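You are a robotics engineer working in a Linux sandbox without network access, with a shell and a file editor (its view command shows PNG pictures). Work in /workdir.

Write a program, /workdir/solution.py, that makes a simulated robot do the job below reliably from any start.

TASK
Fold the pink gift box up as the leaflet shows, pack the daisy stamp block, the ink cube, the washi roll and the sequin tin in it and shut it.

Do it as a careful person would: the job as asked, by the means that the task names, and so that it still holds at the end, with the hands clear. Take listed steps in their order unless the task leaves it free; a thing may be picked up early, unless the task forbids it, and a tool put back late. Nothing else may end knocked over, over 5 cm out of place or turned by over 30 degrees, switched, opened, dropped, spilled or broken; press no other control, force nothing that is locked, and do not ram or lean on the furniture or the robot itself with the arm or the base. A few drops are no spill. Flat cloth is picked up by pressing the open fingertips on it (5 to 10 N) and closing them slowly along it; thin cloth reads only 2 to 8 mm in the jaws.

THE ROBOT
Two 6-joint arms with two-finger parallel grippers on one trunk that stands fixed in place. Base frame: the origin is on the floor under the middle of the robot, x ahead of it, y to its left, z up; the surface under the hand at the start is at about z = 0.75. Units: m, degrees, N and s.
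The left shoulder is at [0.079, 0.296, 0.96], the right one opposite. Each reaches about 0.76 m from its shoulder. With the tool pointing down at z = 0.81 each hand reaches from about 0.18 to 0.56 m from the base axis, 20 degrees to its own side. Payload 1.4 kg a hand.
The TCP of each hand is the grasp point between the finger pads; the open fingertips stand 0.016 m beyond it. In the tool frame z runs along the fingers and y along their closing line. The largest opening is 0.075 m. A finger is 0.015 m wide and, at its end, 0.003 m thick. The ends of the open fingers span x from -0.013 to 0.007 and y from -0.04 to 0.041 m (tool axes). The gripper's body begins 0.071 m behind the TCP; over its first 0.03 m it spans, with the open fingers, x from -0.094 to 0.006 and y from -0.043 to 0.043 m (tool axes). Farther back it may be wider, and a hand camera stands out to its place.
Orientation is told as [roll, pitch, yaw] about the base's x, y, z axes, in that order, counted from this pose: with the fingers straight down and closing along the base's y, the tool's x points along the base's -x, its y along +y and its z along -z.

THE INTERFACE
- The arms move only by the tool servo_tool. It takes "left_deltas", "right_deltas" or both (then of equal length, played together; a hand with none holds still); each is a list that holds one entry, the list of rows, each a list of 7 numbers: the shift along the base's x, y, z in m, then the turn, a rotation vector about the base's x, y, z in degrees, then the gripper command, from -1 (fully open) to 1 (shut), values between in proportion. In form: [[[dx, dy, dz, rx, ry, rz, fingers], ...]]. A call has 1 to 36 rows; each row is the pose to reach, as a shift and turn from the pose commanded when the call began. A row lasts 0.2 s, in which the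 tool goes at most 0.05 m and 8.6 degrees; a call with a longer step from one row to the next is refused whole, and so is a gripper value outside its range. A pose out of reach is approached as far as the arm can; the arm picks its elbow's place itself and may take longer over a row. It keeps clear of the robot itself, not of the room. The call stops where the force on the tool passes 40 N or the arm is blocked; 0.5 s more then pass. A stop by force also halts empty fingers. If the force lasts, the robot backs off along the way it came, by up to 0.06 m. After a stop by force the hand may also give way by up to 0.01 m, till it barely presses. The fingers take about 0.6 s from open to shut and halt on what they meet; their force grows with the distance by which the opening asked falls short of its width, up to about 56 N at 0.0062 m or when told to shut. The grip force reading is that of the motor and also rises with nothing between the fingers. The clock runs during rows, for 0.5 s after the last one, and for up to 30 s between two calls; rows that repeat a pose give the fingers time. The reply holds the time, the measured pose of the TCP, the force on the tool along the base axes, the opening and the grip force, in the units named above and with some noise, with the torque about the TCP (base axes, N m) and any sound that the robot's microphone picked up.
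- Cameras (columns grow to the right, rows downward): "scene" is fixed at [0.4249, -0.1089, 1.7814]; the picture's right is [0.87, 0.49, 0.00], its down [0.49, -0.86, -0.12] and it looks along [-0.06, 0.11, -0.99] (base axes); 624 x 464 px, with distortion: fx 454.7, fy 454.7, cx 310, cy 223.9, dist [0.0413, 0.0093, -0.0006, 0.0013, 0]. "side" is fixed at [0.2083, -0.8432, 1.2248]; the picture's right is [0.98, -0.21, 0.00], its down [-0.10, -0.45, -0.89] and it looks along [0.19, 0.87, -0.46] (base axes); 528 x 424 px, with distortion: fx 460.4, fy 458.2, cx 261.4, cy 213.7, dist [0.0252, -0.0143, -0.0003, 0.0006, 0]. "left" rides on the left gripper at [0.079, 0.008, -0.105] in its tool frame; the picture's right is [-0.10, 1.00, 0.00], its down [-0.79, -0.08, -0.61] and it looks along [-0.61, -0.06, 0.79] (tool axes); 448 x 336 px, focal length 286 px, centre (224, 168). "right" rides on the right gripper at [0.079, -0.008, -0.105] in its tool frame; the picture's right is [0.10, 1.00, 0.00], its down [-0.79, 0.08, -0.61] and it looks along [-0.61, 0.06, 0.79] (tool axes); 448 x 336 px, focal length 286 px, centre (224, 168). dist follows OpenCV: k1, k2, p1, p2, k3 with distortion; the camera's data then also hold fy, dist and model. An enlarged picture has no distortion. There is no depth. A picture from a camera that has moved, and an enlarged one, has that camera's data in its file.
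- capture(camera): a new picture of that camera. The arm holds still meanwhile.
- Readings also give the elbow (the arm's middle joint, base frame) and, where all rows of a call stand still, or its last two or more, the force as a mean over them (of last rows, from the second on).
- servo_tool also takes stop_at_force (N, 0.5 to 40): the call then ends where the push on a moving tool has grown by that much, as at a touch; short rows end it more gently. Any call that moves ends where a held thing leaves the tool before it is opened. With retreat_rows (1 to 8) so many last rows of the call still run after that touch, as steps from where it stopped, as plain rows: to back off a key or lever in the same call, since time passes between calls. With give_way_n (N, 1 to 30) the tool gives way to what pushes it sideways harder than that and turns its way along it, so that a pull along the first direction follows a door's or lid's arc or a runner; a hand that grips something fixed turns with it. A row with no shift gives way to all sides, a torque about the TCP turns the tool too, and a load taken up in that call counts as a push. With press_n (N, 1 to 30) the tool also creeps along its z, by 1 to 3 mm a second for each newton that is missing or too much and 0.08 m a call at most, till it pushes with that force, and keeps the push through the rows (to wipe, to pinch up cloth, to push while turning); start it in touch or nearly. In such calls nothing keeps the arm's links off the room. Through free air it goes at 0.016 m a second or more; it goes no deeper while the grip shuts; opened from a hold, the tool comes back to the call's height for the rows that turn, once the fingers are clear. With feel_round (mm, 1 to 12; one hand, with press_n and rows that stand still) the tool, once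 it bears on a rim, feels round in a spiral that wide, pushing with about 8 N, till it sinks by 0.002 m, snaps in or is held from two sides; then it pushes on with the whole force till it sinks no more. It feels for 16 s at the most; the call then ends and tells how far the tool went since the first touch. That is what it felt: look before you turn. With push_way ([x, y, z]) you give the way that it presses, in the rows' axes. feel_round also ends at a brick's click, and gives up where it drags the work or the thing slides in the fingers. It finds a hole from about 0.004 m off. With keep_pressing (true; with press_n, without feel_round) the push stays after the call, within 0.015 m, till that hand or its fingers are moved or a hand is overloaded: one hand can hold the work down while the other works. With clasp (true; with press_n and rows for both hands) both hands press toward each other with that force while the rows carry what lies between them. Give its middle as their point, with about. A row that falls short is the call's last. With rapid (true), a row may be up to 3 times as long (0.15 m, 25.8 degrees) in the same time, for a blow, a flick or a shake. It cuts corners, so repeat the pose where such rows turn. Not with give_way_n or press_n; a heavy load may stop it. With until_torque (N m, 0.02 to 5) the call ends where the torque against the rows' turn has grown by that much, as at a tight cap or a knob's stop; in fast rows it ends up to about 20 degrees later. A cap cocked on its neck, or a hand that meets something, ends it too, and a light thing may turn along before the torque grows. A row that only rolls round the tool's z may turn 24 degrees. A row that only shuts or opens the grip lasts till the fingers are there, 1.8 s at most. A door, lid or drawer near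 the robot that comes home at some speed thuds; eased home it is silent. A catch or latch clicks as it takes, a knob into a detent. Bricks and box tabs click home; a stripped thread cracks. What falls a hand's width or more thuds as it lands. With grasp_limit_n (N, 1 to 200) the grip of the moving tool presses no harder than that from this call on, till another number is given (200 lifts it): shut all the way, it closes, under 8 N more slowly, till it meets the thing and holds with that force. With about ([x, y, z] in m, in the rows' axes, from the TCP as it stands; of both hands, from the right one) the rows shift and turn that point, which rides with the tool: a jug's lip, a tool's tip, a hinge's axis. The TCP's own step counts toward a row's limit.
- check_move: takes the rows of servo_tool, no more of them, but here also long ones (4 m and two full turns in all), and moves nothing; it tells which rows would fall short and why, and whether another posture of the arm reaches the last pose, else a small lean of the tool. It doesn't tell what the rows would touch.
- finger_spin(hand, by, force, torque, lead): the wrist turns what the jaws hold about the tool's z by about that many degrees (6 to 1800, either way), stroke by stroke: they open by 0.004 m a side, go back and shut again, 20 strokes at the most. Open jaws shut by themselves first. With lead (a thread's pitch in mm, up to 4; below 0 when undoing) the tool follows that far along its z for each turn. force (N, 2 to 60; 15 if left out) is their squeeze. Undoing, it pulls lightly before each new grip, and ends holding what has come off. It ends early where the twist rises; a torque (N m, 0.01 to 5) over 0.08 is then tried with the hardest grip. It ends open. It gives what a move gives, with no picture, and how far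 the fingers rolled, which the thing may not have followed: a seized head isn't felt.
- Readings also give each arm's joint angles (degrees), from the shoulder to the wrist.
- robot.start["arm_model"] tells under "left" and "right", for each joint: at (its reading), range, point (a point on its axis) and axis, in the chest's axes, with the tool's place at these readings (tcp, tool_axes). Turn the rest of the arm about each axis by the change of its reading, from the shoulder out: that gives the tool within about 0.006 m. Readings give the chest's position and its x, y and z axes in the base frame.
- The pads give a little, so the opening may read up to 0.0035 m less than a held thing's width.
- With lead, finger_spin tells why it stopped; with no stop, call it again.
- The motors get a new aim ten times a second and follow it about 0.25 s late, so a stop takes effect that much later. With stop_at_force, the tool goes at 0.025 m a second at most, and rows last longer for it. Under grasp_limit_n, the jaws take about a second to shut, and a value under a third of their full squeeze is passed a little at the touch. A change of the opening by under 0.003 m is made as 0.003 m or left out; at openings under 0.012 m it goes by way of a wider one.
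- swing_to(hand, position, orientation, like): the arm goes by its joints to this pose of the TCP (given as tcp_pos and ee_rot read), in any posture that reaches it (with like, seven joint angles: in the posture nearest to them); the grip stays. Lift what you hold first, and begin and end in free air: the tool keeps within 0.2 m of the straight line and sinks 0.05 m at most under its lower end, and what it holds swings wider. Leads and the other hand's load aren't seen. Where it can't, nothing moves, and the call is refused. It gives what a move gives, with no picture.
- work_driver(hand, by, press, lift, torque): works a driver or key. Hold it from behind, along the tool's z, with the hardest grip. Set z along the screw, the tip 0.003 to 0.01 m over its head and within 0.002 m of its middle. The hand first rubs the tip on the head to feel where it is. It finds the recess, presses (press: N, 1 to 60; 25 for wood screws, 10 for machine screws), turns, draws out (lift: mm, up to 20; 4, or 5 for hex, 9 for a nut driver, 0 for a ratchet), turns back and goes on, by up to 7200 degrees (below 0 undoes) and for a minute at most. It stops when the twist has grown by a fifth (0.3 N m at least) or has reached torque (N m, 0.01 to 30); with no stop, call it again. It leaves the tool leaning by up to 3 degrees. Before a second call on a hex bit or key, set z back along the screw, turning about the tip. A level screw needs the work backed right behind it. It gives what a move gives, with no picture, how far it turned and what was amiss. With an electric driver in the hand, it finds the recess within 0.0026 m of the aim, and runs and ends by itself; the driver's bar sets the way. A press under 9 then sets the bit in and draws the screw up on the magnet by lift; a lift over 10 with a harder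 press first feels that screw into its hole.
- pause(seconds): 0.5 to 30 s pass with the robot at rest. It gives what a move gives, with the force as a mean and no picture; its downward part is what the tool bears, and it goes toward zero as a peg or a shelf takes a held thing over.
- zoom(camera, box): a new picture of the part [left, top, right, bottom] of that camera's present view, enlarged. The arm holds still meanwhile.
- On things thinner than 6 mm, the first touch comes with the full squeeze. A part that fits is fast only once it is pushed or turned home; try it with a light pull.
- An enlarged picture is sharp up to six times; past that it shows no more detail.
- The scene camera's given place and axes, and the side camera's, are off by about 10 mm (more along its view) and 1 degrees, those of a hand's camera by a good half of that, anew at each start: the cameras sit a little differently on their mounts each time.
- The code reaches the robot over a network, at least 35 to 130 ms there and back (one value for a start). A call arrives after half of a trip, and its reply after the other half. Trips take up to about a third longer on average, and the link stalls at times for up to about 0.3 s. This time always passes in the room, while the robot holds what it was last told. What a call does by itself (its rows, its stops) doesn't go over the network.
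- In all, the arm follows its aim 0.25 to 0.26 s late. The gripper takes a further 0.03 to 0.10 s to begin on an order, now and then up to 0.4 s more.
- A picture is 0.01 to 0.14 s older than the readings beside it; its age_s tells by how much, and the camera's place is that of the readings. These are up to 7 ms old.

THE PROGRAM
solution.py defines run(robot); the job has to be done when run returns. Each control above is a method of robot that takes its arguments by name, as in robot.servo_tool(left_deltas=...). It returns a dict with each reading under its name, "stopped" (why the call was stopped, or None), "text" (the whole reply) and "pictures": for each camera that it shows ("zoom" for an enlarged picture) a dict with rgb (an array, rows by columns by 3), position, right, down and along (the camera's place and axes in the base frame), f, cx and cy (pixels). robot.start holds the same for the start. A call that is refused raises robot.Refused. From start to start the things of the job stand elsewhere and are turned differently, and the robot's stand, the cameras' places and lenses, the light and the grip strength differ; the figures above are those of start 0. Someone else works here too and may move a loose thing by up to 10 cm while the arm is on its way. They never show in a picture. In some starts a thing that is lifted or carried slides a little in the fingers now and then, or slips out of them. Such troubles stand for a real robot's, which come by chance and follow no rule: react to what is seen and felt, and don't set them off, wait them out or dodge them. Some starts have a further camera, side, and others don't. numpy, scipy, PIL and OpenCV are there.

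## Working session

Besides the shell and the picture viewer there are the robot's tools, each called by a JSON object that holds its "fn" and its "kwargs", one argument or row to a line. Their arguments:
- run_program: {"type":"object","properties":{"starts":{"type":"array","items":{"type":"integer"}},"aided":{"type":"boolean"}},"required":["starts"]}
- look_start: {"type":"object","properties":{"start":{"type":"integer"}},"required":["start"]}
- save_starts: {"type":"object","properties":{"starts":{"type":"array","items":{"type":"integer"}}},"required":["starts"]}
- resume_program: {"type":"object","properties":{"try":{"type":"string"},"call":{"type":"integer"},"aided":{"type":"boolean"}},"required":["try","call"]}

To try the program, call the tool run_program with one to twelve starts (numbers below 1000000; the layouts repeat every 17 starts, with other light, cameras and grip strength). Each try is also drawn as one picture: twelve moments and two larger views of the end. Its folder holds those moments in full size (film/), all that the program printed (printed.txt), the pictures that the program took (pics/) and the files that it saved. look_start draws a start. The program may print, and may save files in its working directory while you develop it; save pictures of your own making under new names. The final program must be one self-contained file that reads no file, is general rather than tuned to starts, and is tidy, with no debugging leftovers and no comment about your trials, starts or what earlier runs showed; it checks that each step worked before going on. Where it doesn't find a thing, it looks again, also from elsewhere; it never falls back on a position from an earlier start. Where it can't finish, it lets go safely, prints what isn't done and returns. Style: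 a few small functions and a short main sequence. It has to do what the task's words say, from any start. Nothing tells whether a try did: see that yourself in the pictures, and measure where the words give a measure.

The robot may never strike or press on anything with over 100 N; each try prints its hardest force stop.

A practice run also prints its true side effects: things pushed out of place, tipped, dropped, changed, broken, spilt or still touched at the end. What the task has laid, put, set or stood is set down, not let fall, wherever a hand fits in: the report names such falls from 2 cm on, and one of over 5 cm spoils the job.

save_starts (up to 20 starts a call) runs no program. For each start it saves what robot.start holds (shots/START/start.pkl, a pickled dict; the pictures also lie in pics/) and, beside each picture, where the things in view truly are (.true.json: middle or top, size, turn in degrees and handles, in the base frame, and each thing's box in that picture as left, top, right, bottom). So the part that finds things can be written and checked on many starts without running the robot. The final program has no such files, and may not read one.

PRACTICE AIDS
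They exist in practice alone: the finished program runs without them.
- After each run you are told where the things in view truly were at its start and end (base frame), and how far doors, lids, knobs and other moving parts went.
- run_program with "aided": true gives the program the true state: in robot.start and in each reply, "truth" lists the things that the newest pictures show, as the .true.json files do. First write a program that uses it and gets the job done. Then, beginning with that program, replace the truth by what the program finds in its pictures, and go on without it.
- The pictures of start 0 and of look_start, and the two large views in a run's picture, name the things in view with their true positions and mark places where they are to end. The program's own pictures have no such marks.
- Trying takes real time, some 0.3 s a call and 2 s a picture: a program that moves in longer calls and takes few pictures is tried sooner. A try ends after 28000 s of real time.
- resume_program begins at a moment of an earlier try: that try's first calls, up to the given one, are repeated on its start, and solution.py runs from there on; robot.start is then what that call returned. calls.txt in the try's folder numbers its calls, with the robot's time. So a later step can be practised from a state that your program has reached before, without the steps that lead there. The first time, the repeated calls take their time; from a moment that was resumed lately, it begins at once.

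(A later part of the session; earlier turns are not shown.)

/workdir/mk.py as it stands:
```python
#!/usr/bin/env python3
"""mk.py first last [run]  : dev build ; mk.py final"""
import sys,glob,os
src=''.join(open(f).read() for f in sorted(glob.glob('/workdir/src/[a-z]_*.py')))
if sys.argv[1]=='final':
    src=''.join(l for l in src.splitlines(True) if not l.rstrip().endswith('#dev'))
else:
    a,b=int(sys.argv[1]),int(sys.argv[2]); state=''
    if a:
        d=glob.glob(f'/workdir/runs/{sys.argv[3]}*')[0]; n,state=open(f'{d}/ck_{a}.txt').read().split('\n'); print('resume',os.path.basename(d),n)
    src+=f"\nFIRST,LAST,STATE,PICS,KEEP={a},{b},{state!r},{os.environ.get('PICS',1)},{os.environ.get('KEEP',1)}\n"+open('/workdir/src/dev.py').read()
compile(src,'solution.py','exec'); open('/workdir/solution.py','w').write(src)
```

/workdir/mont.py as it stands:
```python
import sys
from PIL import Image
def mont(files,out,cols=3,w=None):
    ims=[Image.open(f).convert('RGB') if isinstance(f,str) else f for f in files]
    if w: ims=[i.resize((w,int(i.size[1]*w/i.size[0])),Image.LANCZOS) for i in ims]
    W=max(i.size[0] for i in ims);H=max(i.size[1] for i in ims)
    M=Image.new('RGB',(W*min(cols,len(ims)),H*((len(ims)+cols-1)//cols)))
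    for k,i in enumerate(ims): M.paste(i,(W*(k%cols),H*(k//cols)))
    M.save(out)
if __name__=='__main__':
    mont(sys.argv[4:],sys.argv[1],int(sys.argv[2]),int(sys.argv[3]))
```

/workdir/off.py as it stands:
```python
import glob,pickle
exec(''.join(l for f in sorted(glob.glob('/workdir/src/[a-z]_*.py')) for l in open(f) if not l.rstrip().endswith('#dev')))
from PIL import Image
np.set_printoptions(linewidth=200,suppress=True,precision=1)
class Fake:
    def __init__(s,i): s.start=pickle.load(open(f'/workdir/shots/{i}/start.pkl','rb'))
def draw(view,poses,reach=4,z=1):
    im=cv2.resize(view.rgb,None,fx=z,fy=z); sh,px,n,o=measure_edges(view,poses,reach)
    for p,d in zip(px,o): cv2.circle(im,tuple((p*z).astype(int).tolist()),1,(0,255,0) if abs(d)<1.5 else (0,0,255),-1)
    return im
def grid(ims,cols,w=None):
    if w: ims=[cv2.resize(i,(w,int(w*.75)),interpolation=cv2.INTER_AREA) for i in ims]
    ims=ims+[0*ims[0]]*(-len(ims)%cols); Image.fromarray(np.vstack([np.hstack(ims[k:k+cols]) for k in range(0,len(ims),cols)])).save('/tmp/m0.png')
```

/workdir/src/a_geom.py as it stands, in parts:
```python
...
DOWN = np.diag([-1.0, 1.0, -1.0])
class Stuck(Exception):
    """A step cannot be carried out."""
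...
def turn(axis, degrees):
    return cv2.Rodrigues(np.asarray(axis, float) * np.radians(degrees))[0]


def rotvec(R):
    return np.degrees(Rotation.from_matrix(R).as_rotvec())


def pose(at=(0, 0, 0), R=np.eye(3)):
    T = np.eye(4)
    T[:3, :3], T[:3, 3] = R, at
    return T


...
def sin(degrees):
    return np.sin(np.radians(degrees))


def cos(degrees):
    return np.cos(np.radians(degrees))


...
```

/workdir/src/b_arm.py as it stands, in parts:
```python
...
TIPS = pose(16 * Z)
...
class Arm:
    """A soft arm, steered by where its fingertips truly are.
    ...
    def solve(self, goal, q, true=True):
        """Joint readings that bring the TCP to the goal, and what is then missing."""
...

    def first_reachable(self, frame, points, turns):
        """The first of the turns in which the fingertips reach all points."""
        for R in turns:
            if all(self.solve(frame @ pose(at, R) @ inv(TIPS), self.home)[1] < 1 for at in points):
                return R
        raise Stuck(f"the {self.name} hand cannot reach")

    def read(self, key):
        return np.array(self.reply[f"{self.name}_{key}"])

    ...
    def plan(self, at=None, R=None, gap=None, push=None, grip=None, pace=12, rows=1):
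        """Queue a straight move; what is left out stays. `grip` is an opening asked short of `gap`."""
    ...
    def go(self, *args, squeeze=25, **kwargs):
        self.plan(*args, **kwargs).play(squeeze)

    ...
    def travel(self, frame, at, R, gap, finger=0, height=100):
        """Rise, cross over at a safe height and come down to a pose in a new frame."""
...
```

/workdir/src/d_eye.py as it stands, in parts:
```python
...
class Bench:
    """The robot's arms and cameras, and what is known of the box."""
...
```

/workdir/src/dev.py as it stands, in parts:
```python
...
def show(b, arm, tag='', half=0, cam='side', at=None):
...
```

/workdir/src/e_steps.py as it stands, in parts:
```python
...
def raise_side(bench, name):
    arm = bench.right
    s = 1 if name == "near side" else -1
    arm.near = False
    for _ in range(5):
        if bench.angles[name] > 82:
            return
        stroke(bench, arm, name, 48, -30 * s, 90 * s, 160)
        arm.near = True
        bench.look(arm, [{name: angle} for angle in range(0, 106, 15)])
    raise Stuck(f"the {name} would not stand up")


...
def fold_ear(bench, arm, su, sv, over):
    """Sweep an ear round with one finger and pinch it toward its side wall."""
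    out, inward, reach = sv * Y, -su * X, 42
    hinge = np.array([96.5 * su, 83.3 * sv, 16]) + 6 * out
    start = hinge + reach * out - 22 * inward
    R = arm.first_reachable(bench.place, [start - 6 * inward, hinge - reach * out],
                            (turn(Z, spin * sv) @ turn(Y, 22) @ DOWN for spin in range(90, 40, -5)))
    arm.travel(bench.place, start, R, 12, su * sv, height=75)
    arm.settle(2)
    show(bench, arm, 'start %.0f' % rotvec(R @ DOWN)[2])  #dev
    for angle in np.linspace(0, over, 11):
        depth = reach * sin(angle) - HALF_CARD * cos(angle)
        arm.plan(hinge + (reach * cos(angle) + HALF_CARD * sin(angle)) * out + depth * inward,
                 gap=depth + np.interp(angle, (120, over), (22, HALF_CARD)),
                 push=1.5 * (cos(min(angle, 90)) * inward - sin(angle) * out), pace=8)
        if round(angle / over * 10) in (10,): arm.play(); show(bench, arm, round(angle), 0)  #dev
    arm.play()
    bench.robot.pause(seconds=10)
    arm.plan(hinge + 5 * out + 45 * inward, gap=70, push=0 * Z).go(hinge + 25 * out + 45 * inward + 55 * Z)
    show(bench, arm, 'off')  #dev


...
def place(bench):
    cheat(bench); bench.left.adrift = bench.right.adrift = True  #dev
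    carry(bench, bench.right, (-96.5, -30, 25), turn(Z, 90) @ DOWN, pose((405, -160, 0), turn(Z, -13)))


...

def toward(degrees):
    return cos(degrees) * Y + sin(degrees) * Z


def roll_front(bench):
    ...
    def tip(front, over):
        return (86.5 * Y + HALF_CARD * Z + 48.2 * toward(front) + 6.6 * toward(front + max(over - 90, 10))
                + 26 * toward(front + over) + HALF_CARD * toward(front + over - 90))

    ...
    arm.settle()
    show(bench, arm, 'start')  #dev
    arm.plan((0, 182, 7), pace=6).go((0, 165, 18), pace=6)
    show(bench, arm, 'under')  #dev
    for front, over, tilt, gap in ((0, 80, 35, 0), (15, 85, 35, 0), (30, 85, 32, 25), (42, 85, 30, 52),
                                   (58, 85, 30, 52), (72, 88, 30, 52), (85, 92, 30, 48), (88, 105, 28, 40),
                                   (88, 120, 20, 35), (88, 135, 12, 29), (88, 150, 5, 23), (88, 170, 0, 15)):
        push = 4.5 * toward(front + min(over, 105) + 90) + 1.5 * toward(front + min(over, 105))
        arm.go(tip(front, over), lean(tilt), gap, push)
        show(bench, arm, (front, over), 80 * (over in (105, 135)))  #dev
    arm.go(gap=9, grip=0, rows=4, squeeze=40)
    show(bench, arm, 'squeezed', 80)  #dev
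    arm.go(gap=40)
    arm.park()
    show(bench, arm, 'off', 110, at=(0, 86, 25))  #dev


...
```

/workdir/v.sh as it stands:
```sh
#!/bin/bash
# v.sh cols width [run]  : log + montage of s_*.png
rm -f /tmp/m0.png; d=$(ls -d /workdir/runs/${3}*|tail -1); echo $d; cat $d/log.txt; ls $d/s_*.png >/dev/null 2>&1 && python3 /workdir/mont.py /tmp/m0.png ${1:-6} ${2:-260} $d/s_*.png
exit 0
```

```bash
cd /workdir && cat >> off.py <<'E'
import zlib,base64
def load(run,i):
    d=pickle.loads(zlib.decompress(base64.b64decode(open(glob.glob(f'/workdir/runs/{run}*/ck_{i}.txt')[0]).read().split('\n')[1]))); b=Bench.__new__(Bench); b.__dict__.update(d)
    for h in ('left','right'): a=Arm.__new__(Arm); a.__dict__.update(d[h]); setattr(b,h,a)
    return b
E
cat > /tmp/a.py <<'E'
exec(open('/workdir/off.py').read())
b=load('035',6); a=b.left
for tilt in (22,30):
  for spin in (90,75,60):
    R=turn(Z,spin)@turn(Y,tilt)@DOWN
    print(tilt,spin,[ (a.solve(b.place@pose(p,R)@inv(TIPS),a.home)[0].round(),round(a.solve(b.place@pose(p,R)@inv(TIPS),a.home)[1])) for p in ((124,131,16),(85,55,16))])
# max reach as function of pose relative to the radial direction
for name,R in [('v0',DOWN),('v90',turn(Z,90)@DOWN),('out20',turn(Y,-20)@DOWN),('out40',turn(Y,-40)@DOWN),('out20 s90',turn(Y,-20)@turn(Z,90)@DOWN),('side30',turn(X,30)@DOWN)]:
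    print(name,max(r for r in range(400,800,5) if a.solve(pose(a.points[0]*[1,1,0]+[r,0,16],R)@inv(TIPS),a.home)[1]<1))
E
python3 - < /tmp/a.py
```

```text
22 90 [(array([ 27.,  83.,  20.,  64.,  70., 109.]), 25), (array([ 36.,  90.,   5.,  70.,  70., 115.]), 17)]
22 75 [(array([27., 88.,  9., 75., 69., 93.]), 55), (array([ 35.,  83.,  20.,  66.,  69., 102.]), 42)]
22 60 [(array([27., 89.,  7., 80., 71., 77.]), 85), (array([35., 87., 10., 75., 70., 86.]), 69)]
30 90 [(array([ 25.,  84.,  21.,  60.,  62., 108.]), 18), (array([ 34.,  89.,  11.,  63.,  63., 115.]), 7)]
30 75 [(array([25., 91.,  7., 75., 62., 91.]), 56), (array([ 33.,  88.,  13.,  65.,  61., 103.]), 26)]
30 60 [(array([25., 91.,  6., 82., 64., 74.]), 91), (array([33., 90.,  8., 77., 62., 83.]), 75)]
v0 495
v90 540
out20 585
out40 675
out20 s90 630
side30 480
```

```bash
cd /workdir
python3 - <<'E'
p='src/b_arm.py'; s=open(p).read()
a=s.index("    def first_reachable"); b=s.index("    def read(self")
s=s[:a]+'''    def reaches(self, T):
        """Whether the fingertips get to a pose with the elbow still bent."""
        q, miss = self.solve(T @ inv(TIPS), self.home)
        return miss < 1 and q[2] > 35

    def first_reachable(self, frame, points, turns):
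        """The first of the turns in which the fingertips reach all points."""
        for R in turns:
            if all(self.reaches(frame @ pose(at, R)) for at in points):
                return R
        raise Stuck(f"the {self.name} hand cannot reach")

'''+s[b:]
open(p,'w').write(s)
p='src/e_steps.py'; s=open(p).read()
a=s.index("    arm = bench.right\n    arm.finger = 0"); b=s.index("\n\ndef toward")
s=s[:a]+s[b:]
a=s.index("    R = arm.first_reachable("); b=s.index("    arm.travel(bench.place, start")
s=s[:a]+'''    R = arm.first_reachable(bench.place, [start - 6 * inward, hinge + reach * (0.3 * inward - 0.8 * out)],
                            (turn(Y, -lean) @ turn(Z, spin * sv) @ turn(Y, 17) @ DOWN
                             for lean in range(0, 40, 4) for spin in range(90, 60, -5)))
    start -= abs(R[0, 2]) * 25 * inward
    backing = hinge * [1, 1, 3] - 20 * out
'''+s[b:]
s=s.replace("'start %.0f' % rotvec(R @ DOWN)[2]","'start %s' % rotvec(R @ DOWN).round()")
a=s.index("        depth = reach * sin(angle)"); b=s.index("                 push=1.5")
s=s[:a]+'''        tip = hinge + reach * (cos(angle - 2) * out + sin(angle - 2) * inward)
        outside = backing - np.interp(angle, (120, over), (22, 3)) * inward
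        arm.plan(tip, gap=abs((tip - outside) @ R[:, 1]),
'''+s[b:]
s=s.replace("        arm.go(tip(front, over), lean(tilt), gap, push)\n        show(bench, arm, (front, over),","""        R = arm.first_reachable(bench.place, [tip(front, over)], (turn(Y, -k) @ lean(tilt) for k in range(0, 42, 3)))
        arm.go(tip(front, over), R, gap, push)
        show(bench, arm, (front, over, round(rotvec(R @ DOWN)[1])),""").replace("turn(Y, -k) @ lean(tilt)","turn(X, -tilt) @ turn(Y, -k) @ DOWN")
open(p,'w').write(s)
E
./mk.py 6 7 035
```

```text
resume 035_start9 233
```

{"fn": "resume_program", "kwargs": {
  "try": "035_start9",
  "call": 233,
  "aided": true
}}

```text
start 9: the program ran to its end; ended at 570 s after 43 calls; force stops 0; side effects: kit box is still touched; picture: runs/036_start9/film.png
truly, at the start (base frame, m): pink gift box middle [0.398, -0.153, 0.751], turned -177.0 degrees; daisy stamp block middle [0.499, 0.195, 0.768], turned -88.0 degrees; pink gift box inside top [0.398, -0.155, 0.753], turned -177.0 degrees; ink cube middle [0.497, 0.115, 0.768], turned -98.0 degrees; washi roll middle [0.409, 0.198, 0.768], turned 88.0 degrees; sequin tin middle [0.407, 0.118, 0.767], turned -82.0 degrees; order board middle [0.453, 0.156, 0.754], turned -92.0 degrees; pink gift box right front ear middle [0.272, -0.047, 0.751], turned to -0.0 degrees (shut 90.0, open 0.0); pink gift box right side middle [0.278, -0.16, 0.751], turned to 0.0 degrees (shut 90.0, open 0.0); pink gift box front wall middle [0.392, -0.043, 0.751], turned to -0.0 degrees (shut 90.0, open 0.0); pink gift box wall top middle [0.391, -0.015, 0.751], turned to -0.0 degrees (shut 90.0, open 0.0); pink gift box inner wall middle [0.389, 0.012, 0.751], turned to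 0.0 degrees (shut 90.0, open 0.0); pink gift box right back ear middle [0.284, -0.27, 0.751], turned to 0.0 degrees (shut 90.0, open 0.0); pink gift box back wall middle [0.404, -0.264, 0.751], turned to -0.0 degrees (shut 90.0, open 0.0); pink gift box left front ear middle [0.513, -0.035, 0.751], turned to -0.0 degrees (shut 90.0, open 0.0); pink gift box left side middle [0.519, -0.147, 0.751], turned to 0.0 degrees (shut 90.0, open 0.0)
truly, at the end (base frame, m): pink gift box middle [0.394, -0.18, 0.751], turned 172.0 degrees; daisy stamp block middle [0.499, 0.195, 0.768], turned -88.0 degrees; pink gift box inside top [0.394, -0.181, 0.753], turned 172.0 degrees; ink cube middle [0.497, 0.115, 0.768], turned -98.0 degrees; washi roll middle [0.409, 0.198, 0.768], turned 88.0 degrees; sequin tin middle [0.407, 0.118, 0.767], turned -82.0 degrees; pink gift box left side middle [0.493, -0.194, 0.775], turned to 81.1 degrees (shut 90.0, open 0.0); pink gift box left back ear middle [0.455, -0.274, 0.779], turned to 86.2 degrees (shut 90.0, open 0.0); pink gift box back wall middle [0.378, -0.289, 0.751], turned to -0.0 degrees (shut 90.0, open 0.0); pink gift box front wall middle [0.41, -0.07, 0.752], turned to 0.3 degrees (shut 90.0, open 0.0); pink gift box right back ear middle [0.308, -0.252, 0.78], turned to 88.1 degrees (shut 90.0, open 0.0); pink gift box right side middle [0.294, -0.165, 0.775], turned to 79.4 degrees (shut 90.0, open 0.0); pink gift box left front ear middle [0.512, -0.083, 0.775], turned to -5.6 degrees (shut 90.0, open 0.0); pink gift box right front ear middle [0.335, -0.084, 0.78], turned to 84.1 degrees (shut 90.0, open 0.0); pink gift box wall top middle [0.414, -0.043, 0.752], turned to -1.3 degrees (shut 90.0, open 0.0); pink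 gift box inner wall middle [0.417, -0.02, 0.765], turned to 34.2 degrees (shut 90.0, open 0.0)
truly, parts that move: pink gift box right front ear turns from 90 (shut) to 0 (open) degrees: -0 at the start, -1.2 to 142.4 on the way, 84.1 at the end; pink gift box right side turns from 90 (shut) to 0 (open) degrees: 0 at the start, 0 to 90.2 on the way, 79.4 at the end; pink gift box front wall turns from 90 (shut) to 0 (open) degrees: -0 at the start, -0.2 to 0.8 on the way, 0.3 at the end; pink gift box wall top turns from 90 (shut) to 0 (open) degrees: -0 at the start, -1.3 to 6.1 on the way, -1.3 at the end; pink gift box inner wall turns from 90 (shut) to 0 (open) degrees: 0 at the start, 0 to 93.4 on the way, 34.2 at the end; pink gift box right back ear turns from 90 (shut) to 0 (open) degrees: 0 at the start, -1.3 to 148.6 on the way, 88.1 at the end; pink gift box back wall turns from 90 (shut) to 0 (open) degrees: -0 at the start, -1 to 0.1 on the way, -0 at the end; pink gift box left front ear turns from 90 (shut) to 0 (open) degrees: -0 at the start, -15.2 to -0 on the way, -5.6 at the end
```

```bash
cd /workdir && ./v.sh 4 300 | grep -v '^\(touch\|cheat\|hold\|clamp\|slid\) '
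```

```text
/workdir/runs/036_start9
start [-11.  14.  74.] l [-121  133   15] e [-1  2 -1] F [ 0 -1  0] Ty0.0 o12/0 box [0 0 0 0 0] inner:41 nfe:-1
145 l [-74  61  14] e [-3  6 -2] F [-3  3  1] Ty-0.0 o33/0 box [0 0 0 0 0] nfe:140 ns:83
off l [-50 113  70] e [ 1 -1 -1] F [-1  0 -1] Ty-0.0 o70/0 box [0 0 0 0 0] nfe:84 ns:80
TEXT ['stopped in row 22 (left hand): the held thing left the tool; the commanded pose is now the measured one']
start [-24.   1.  82.] l [121 134  11] e [-3  3 -5] F [ 3 -1 -2] Ty0.0 o12/0 box [ 7 -5  1 -3  0] ffe:-6 inner:35
145 l [71 52 17] e [-1 -4  1] F [-5  2  0] Ty0.0 o37/0 box [-19 -15   1   4   0] top:-1
off l [ 52 116  68] e [ 1  2 -4] F [-1  1 -1] Ty-0.0 o70/0 box [-19 -14   0   4   0] 
== done 6 front ears call 257 sim 540 real 216
FAILED front Stuck('the fingers found nothing to bear on') 
```

View /tmp/m0.png

```text
The path /tmp/m0.png does not exist. Please provide a valid path.
```

```bash
cd /workdir && tail -22 runs/036_start9/calls.txt | tr '\n' ';'; ls runs/036_start9/film; python3 mont.py /tmp/m0.png 3 440 $(ls runs/036_start9/film/* | tail -6)
```

```text
255 527.4 s servo_tool;256 537.9 s pause;257 540.3 s servo_tool;258 543.1 s servo_tool;259 543.9 s swing_to;260 550.5 s servo_tool;261 558.3 s servo_tool;262 559.0 s servo_tool;263 559.8 s servo_tool;264 560.5 s servo_tool;265 561.3 s servo_tool;266 562.1 s servo_tool;267 562.8 s servo_tool;268 563.6 s servo_tool;269 564.4 s servo_tool;270 565.1 s servo_tool;271 565.9 s servo_tool;272 566.7 s servo_tool;273 567.4 s servo_tool;274 568.2 s servo_tool;275 569.0 s servo_tool;276 569.7 s servo_tool;00_312s.png
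01_329s.png
02_351s.png
03_371s.png
04_393s.png
05_414s.png
06_459s.png
07_483s.png
08_511s.png
09_538s.png
10_567s.png
11_570s.png
```

View /tmp/m0.png

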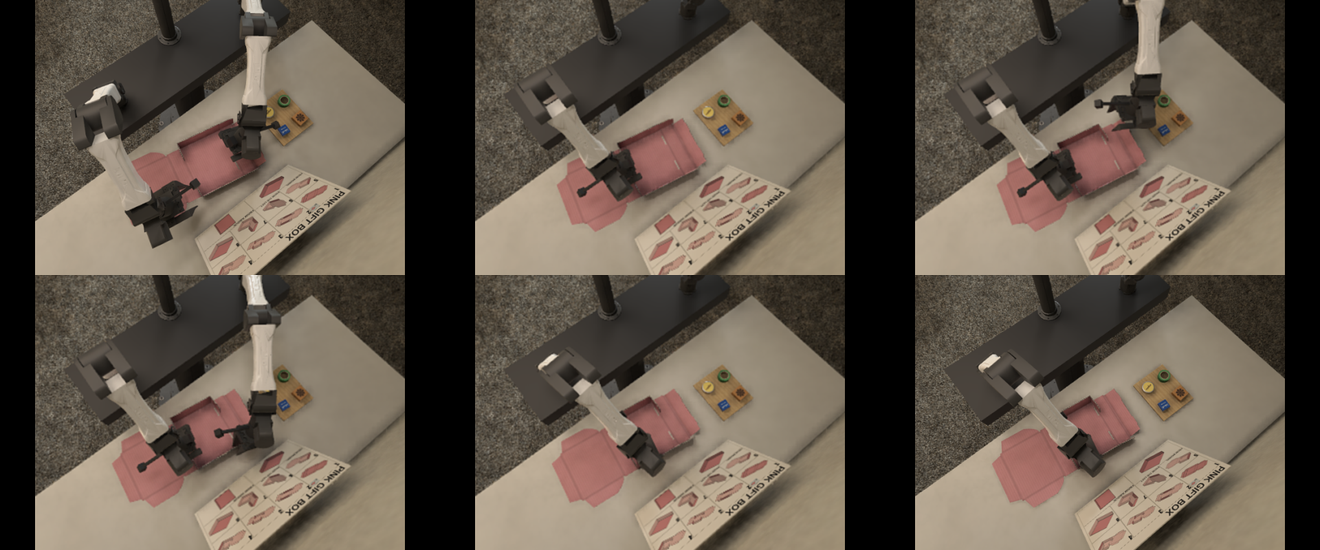

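```bash
cd /workdir && ls && wc -l src/*.py && cat mk.py v.sh
```

```text
kin.py
kin2.py
lib0.py
lib1.py
mk.py
mont.py
off.py
pics
runs
shots
solution.py
src
start0
v.sh
vis0.py
   74 src/a_geom.py
  230 src/b_arm.py
   69 src/c_box.py
  232 src/d_eye.py
   66 src/dev.py
  197 src/e_steps.py
  868 total
#!/usr/bin/env python3
"""mk.py first last [run]  : dev build ; mk.py final"""
import sys,glob,os
src=''.join(open(f).read() for f in sorted(glob.glob('/workdir/src/[a-z]_*.py')))
if sys.argv[1]=='final':
    src=''.join(l for l in src.splitlines(True) if not l.rstrip().endswith('#dev'))
else:
    a,b=int(sys.argv[1]),int(sys.argv[2]); state=''
    if a:
        d=glob.glob(f'/workdir/runs/{sys.argv[3]}*')[0]; n,state=open(f'{d}/ck_{a}.txt').read().split('\n'); print('resume',os.path.basename(d),n)
    src+=f"\nFIRST,LAST,STATE,PICS,KEEP={a},{b},{state!r},{os.environ.get('PICS',1)},{os.environ.get('KEEP',1)}\n"+open('/workdir/src/dev.py').read()
compile(src,'solution.py','exec'); open('/workdir/solution.py','w').write(src)
#!/bin/bash
# v.sh cols width [run]  : log + montage of s_*.png
rm -f /tmp/m0.png; d=$(ls -d /workdir/runs/${3}*|tail -1); echo $d; cat $d/log.txt; ls $d/s_*.png >/dev/null 2>&1 && python3 /workdir/mont.py /tmp/m0.png ${1:-6} ${2:-260} $d/s_*.png
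exit 0
```

```bash
cd /workdir && cat src/a_geom.py src/b_arm.py
```

```text
"""Fold the pink gift box, pack the four craft things in it and shut it.

Lengths are in mm, angles in degrees, forces in N. The world frame is the robot's
base frame lifted to the table top.
"""
import re

import cv2
import numpy as np
from numpy.linalg import inv, norm
from scipy.optimize import least_squares
from scipy.spatial.transform import Rotation

X, Y, Z = np.eye(3)
DOWN = np.diag([-1.0, 1.0, -1.0])


class Stuck(Exception):
    """A step cannot be carried out."""


# ---------------------------------------------------------------- geometry

def world(metres):
    return np.array(metres) * 1000 - 750 * Z


def turn(axis, degrees):
    return cv2.Rodrigues(np.asarray(axis, float) * np.radians(degrees))[0]


def rotvec(R):
    return np.degrees(Rotation.from_matrix(R).as_rotvec())


def pose(at=(0, 0, 0), R=np.eye(3)):
    T = np.eye(4)
    T[:3, :3], T[:3, 3] = R, at
    return T


def about(point, axis, degrees):
    R = turn(axis, degrees)
    return pose(point - R @ point, R)


def nudge(x):
    return pose(x[:3], turn(x[3:], 1))


def between(A, B):
    """Shift and rotation vector that lead from pose A to pose B."""
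    return np.r_[B[:3, 3] - A[:3, 3], rotvec(B[:3, :3] @ A[:3, :3].T)]


def advance(A, step):
    return pose(A[:3, 3] + step[:3], turn(step[3:], 1) @ A[:3, :3])


def apply(T, points):
    return np.asarray(points, float) @ T[:3, :3].T + T[:3, 3]


def sin(degrees):
    return np.sin(np.radians(degrees))


def cos(degrees):
    return np.cos(np.radians(degrees))


def stated_pose(picture):
    axes = np.c_[picture["right"], picture["down"], picture["along"]]
    return pose(world(picture["position"]), Rotation.from_matrix(axes).as_matrix())


# ---------------------------------------------------------------- the arms

JOINTS = [0, 1, 3, 4, 5, 6]
STIFFNESS = np.radians([80, 80, 80, 10, 10, 10]) * 1000  # N mm per degree
FRICTION = np.array([0.37, 0.31, 0.33, 0.8, 0.85, 0.9])  # degrees that a joint trails
FRICTION_PER_LEVER = np.array([0, 2.33, 2.3, 5, 5, 0]) / 1000
SAG_PER_LEVER = np.array([0, 2.5, 0, 9, 13, 0]) / 1000
BACKLASH = 0.11
# Spread of what is calibrated: joint zeros, joint gains, arm base, camera mount.
ERROR_SPREAD = np.r_[[1.5] * 3, [4] * 3, [0.5] * 6, [20] * 3, [1.5] * 3, [0.5] * 6]
TIPS = pose(16 * Z)


def in_short_steps(last, rows):
    steps = []
    for goal, fingers in rows:
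        step = between(last, goal)
        n = int(max(norm(step[:3]) / 48, norm(step[3:]) / 8.2)) + 1
        steps += [(advance(last, step * (k + 1) / n), fingers) for k in range(n)]
        last = goal
    return steps


class Arm:
    """A soft arm, steered by where its fingertips truly are.

    Moves are given in `frame`. They lead the point between the fingertips or, with
    finger = 1 or -1, the tip on that side of the tool's y.
    """

    def __init__(self, robot, name):
        self.robot, self.name, self.reply = robot, name, robot.start
        model, chest = robot.start["arm_model"][name], world(robot.start["chest position"])
        self.home, ranges, points, axes = (np.array(model[key])[JOINTS]
                                           for key in ("at", "range", "point", "axis"))
        self.low, self.high = ranges.T
        self.points, self.axes = points * 1000 + chest, axes / norm(axes, axis=1)[:, None]
        tool_axes = Rotation.from_matrix(np.transpose(model["tool_axes"])).as_matrix()
        self.tool = self.command = pose(np.array(model["tcp"]) * 1000 + chest, tool_axes)
        self.mount = inv(self.tool) @ stated_pose(robot.start["pictures"][name])
        self.errors, self.frame = np.zeros(len(ERROR_SPREAD)), np.eye(4)
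        self.q, self.way, self.trim = self.home.copy(), np.zeros(6), np.zeros(6)
        self.gap, self.finger, self.push = 75.0, 0, np.zeros(3)
        self.rows, self.lost, self.adrift = [], False, False

    def chain(self, q):
        """The TCP as the robot reads it, and each joint's place and axis."""
        T, points, axes = np.eye(4), [], []
        for point, axis, angle in zip(self.points, self.axes, q - self.home):
            points.append(apply(T, point))
            axes.append(T[:3, :3] @ axis)
            T = T @ about(point, axis, angle)
        return T @ self.tool, np.array(points), np.array(axes)

    def torques(self, q, point, force):
        T, points, axes = self.chain(q)
        return (axes * np.cross(apply(T, point) - points, force)).sum(1)

    def true_tool(self, q, way=0, errors=None):
        e = self.errors if errors is None else errors
        slack = SAG_PER_LEVER * self.torques(q, (-44, 0, -120), -Z) - BACKLASH * way
        q = q + slack + e[:6] + e[6:12] * np.radians(q - self.home)
        return pose(400 * X) @ nudge(e[12:18]) @ pose(-400 * X) @ self.chain(q)[0]

    def true_camera(self, q, way, errors):
        return self.true_tool(q, way, errors) @ nudge(errors[18:]) @ self.mount

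    def solve(self, goal, q, true=True):
        """Joint readings that bring the TCP to the goal, and what is then missing."""
        margin = 3 if true else -3
        for _ in range(40):
            T, points, axes = self.chain(q)
            miss = between(self.true_tool(q) if true else T, goal) * [1, 1, 1, 2, 2, 2]
            if norm(miss) < 0.03:
                break
            J = np.c_[np.radians(np.cross(axes, T[:3, 3] - points)), 2 * axes].T
            for _ in range(2):
                step = np.linalg.solve(J.T @ J + 0.003 * np.eye(6), J.T @ miss)
                J[:, np.where(step > 0, q >= self.high - margin, q <= self.low + margin)] = 0
            step /= max(1, abs(step).max() / 15)
            q = np.clip(q + step, self.low + margin, self.high - margin)
        return q, norm(miss)

    def reaches(self, T):
        """Whether the fingertips get to a pose with the elbow still bent."""
        q, miss = self.solve(T @ inv(TIPS), self.home)
        return miss < 1 and q[2] > 35

    def first_reachable(self, frame, points, turns):
        """The first of the turns in which the fingertips reach all points."""
        for R in turns:
            if all(self.reaches(frame @ pose(at, R)) for at in points):
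                return R
        raise Stuck(f"the {self.name} hand cannot reach")

    def read(self, key):
        return np.array(self.reply[f"{self.name}_{key}"])

    def joints(self):
        R = Rotation.from_euler("xyz", self.read("ee_rot"), degrees=True).as_matrix() @ DOWN
        return self.solve(pose(world(self.read("tcp_pos")), R), self.read("joint angles")[JOINTS], False)[0]

    def opening(self):
        return self.read("opening") * 1000

    def led(self):
        return TIPS @ pose(self.finger * self.gap / 2 * Y)

    def aim(self, q=None):
        return inv(self.frame) @ self.true_tool(self.q if q is None else q) @ self.led()

    def at(self):
        return self.aim(self.joints())[:3, 3]

    def queue(self, q, grip=None):
        """Add a row that leads the joints by their friction and by the push that is wanted."""
        self.way = np.clip(self.way + 12 * (q - self.q), -1, 1)
        self.trim *= np.exp(-abs(q - self.q) / 6)
        self.q = q
        lead = self.friction() * self.way + self.trim
        lead += self.torques(q, self.led()[:3, 3], self.push) / STIFFNESS
        goal = self.chain(np.clip(q + lead, self.low + 1, self.high - 1))[0]
        self.rows.append((goal, np.clip(1 - (self.gap if grip is None else grip) / 37.5, -1, 1)))

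    def friction(self):
        return FRICTION + FRICTION_PER_LEVER * abs(self.torques(self.q, (-44, 0, -131), -Z))

    def plan(self, at=None, R=None, gap=None, push=None, grip=None, pace=12, rows=1):
        """Queue a straight move; what is left out stays. `grip` is an opening asked short of `gap`."""
        first, gap0, push0 = self.aim(), self.gap, self.push
        step = between(first, pose(first[:3, 3] if at is None else at, first[:3, :3] if R is None else R))
        gap = gap0 if gap is None else gap
        push = push0 if push is None else self.frame[:3, :3] @ push
        n = int(np.ceil(max(rows, norm(step[:3]) / pace, norm(step[3:]) / min(pace / 2.5, 8),
                            abs(gap - gap0) / min(pace, 20), norm(push - push0) / 4)))
        for t in np.arange(1, n + 1) / n:
            self.gap, self.push = gap0 + (gap - gap0) * t, push0 + (push - push0) * t
            q, miss = self.solve(self.frame @ advance(first, step * t) @ inv(self.led()), self.q)
            if miss > 2: log('IK short', self.name, round(miss), q)  #dev
            if miss > 15:
                raise Stuck(f"the {self.name} hand cannot reach")
            self.queue(q, grip)
        return self

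    def play(self, squeeze=25):
        """Send the queued rows. Where something leaves the grip, note it and go on."""
        rows, self.rows = self.rows, []
        while rows:
            rows = in_short_steps(self.command, rows)
            part = rows[:36]
            deltas = [np.r_[between(self.command, T) / [1e3, 1e3, 1e3, 1, 1, 1], fingers].tolist()
                      for T, fingers in part]
            self.reply = self.robot.servo_tool(**{f"{self.name}_deltas": [deltas]}, grasp_limit_n=squeeze)
            remarks(self.reply)  #dev
            self.command, done = part[-1][0], len(part)
            if self.reply["stopped"] or "out of reach" in self.reply["text"]:
                self.command, self.adrift = self.chain(self.joints())[0], True
                lost = re.search(r"in row (\d+).*left the tool", self.reply["text"])
                if not lost:
                    self.q, self.push, self.way, self.trim = self.joints(), 0 * Z, np.zeros(6), np.zeros(6)
                    raise Stuck(f"the {self.name} arm was held up")
                self.lost, done = True, min(int(lost[1]), len(rows) - 1)
            rows = rows[done:]

    def go(self, *args, squeeze=25, **kwargs):
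        self.plan(*args, **kwargs).play(squeeze)

    def settle(self, within=1.2):
        """Trim away what friction has left between the aim and the readings."""
        for _ in range(3):
            if norm(self.at() - self.aim()[:3, 3]) < within:
                break
            miss, friction = self.q - self.joints(), self.friction()
            held = friction * self.way + self.trim + miss
            off = abs(miss) > [0.05, 0.05, 0.07, 0.12, 0.15, 0.3]
            self.way = np.where(off, np.sign(miss), self.way)
            trim = np.where(held * self.way > 0.6 * friction, held, 0.85 * friction * self.way)
            self.trim = np.where(off, trim - friction * self.way, self.trim)
            self.go()

    def swing(self, q):
        """Queue a move through free air, joint by joint."""
        first = self.q
        n = int(abs(q - first).max() / 5) + 2
        for t in np.arange(1, n + 1) / n:
            self.queue(first + (q - first) * (0.5 - cos(180 * t) / 2))

    def raised(self, q, height):
        T = self.true_tool(q)
        return self.solve(pose(max(0, height - (T @ TIPS)[2, 3]) * Z) @ T, q)[0]

    def rise(self, height):
        """Go up into free air. After a stop the commanded pose is unknown, so it is set anew there."""
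        self.push = 0 * Z
        self.swing(self.raised(self.q, height))
        if self.adrift:
            self.play()
            self.reply = self.robot.swing_to(
                hand=self.name, position=(self.command[:3, 3] / 1000 + 0.75 * Z).tolist(),
                orientation=Rotation.from_matrix(self.command[:3, :3] @ DOWN).as_euler("xyz", degrees=True).tolist(),
                like=self.read("joint angles").tolist())
            remarks(self.reply)  #dev
            self.adrift = False

    def travel(self, frame, at, R, gap, finger=0, height=100):
        """Rise, cross over at a safe height and come down to a pose in a new frame."""
        self.rise(height)
        self.frame, self.gap, self.finger = frame, gap, finger
        q, miss = self.solve(frame @ pose(at, R) @ inv(self.led()), self.home)
        if miss > 15:
            raise Stuck(f"the {self.name} hand cannot reach")
        self.swing(self.raised(q, height))
        self.go(at, R, rows=2)

    def park(self):
        self.rise(200)
        self.gap = 75
        self.swing(np.array([-50, 10, 90, 75, 90, 0]))
        self.play()

    def touch(self):
        """Come down until the fingers bear, and take where they stand as the aim."""
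        for _ in range(15):
            self.go(self.aim()[:3, 3] - 3 * Z)
            if self.read("ft_force")[2] > 2 and self.at()[2] - self.aim()[2, 3] > 4:
                self.q = self.joints()
                return
        raise Stuck("the fingers found nothing to bear on")
```

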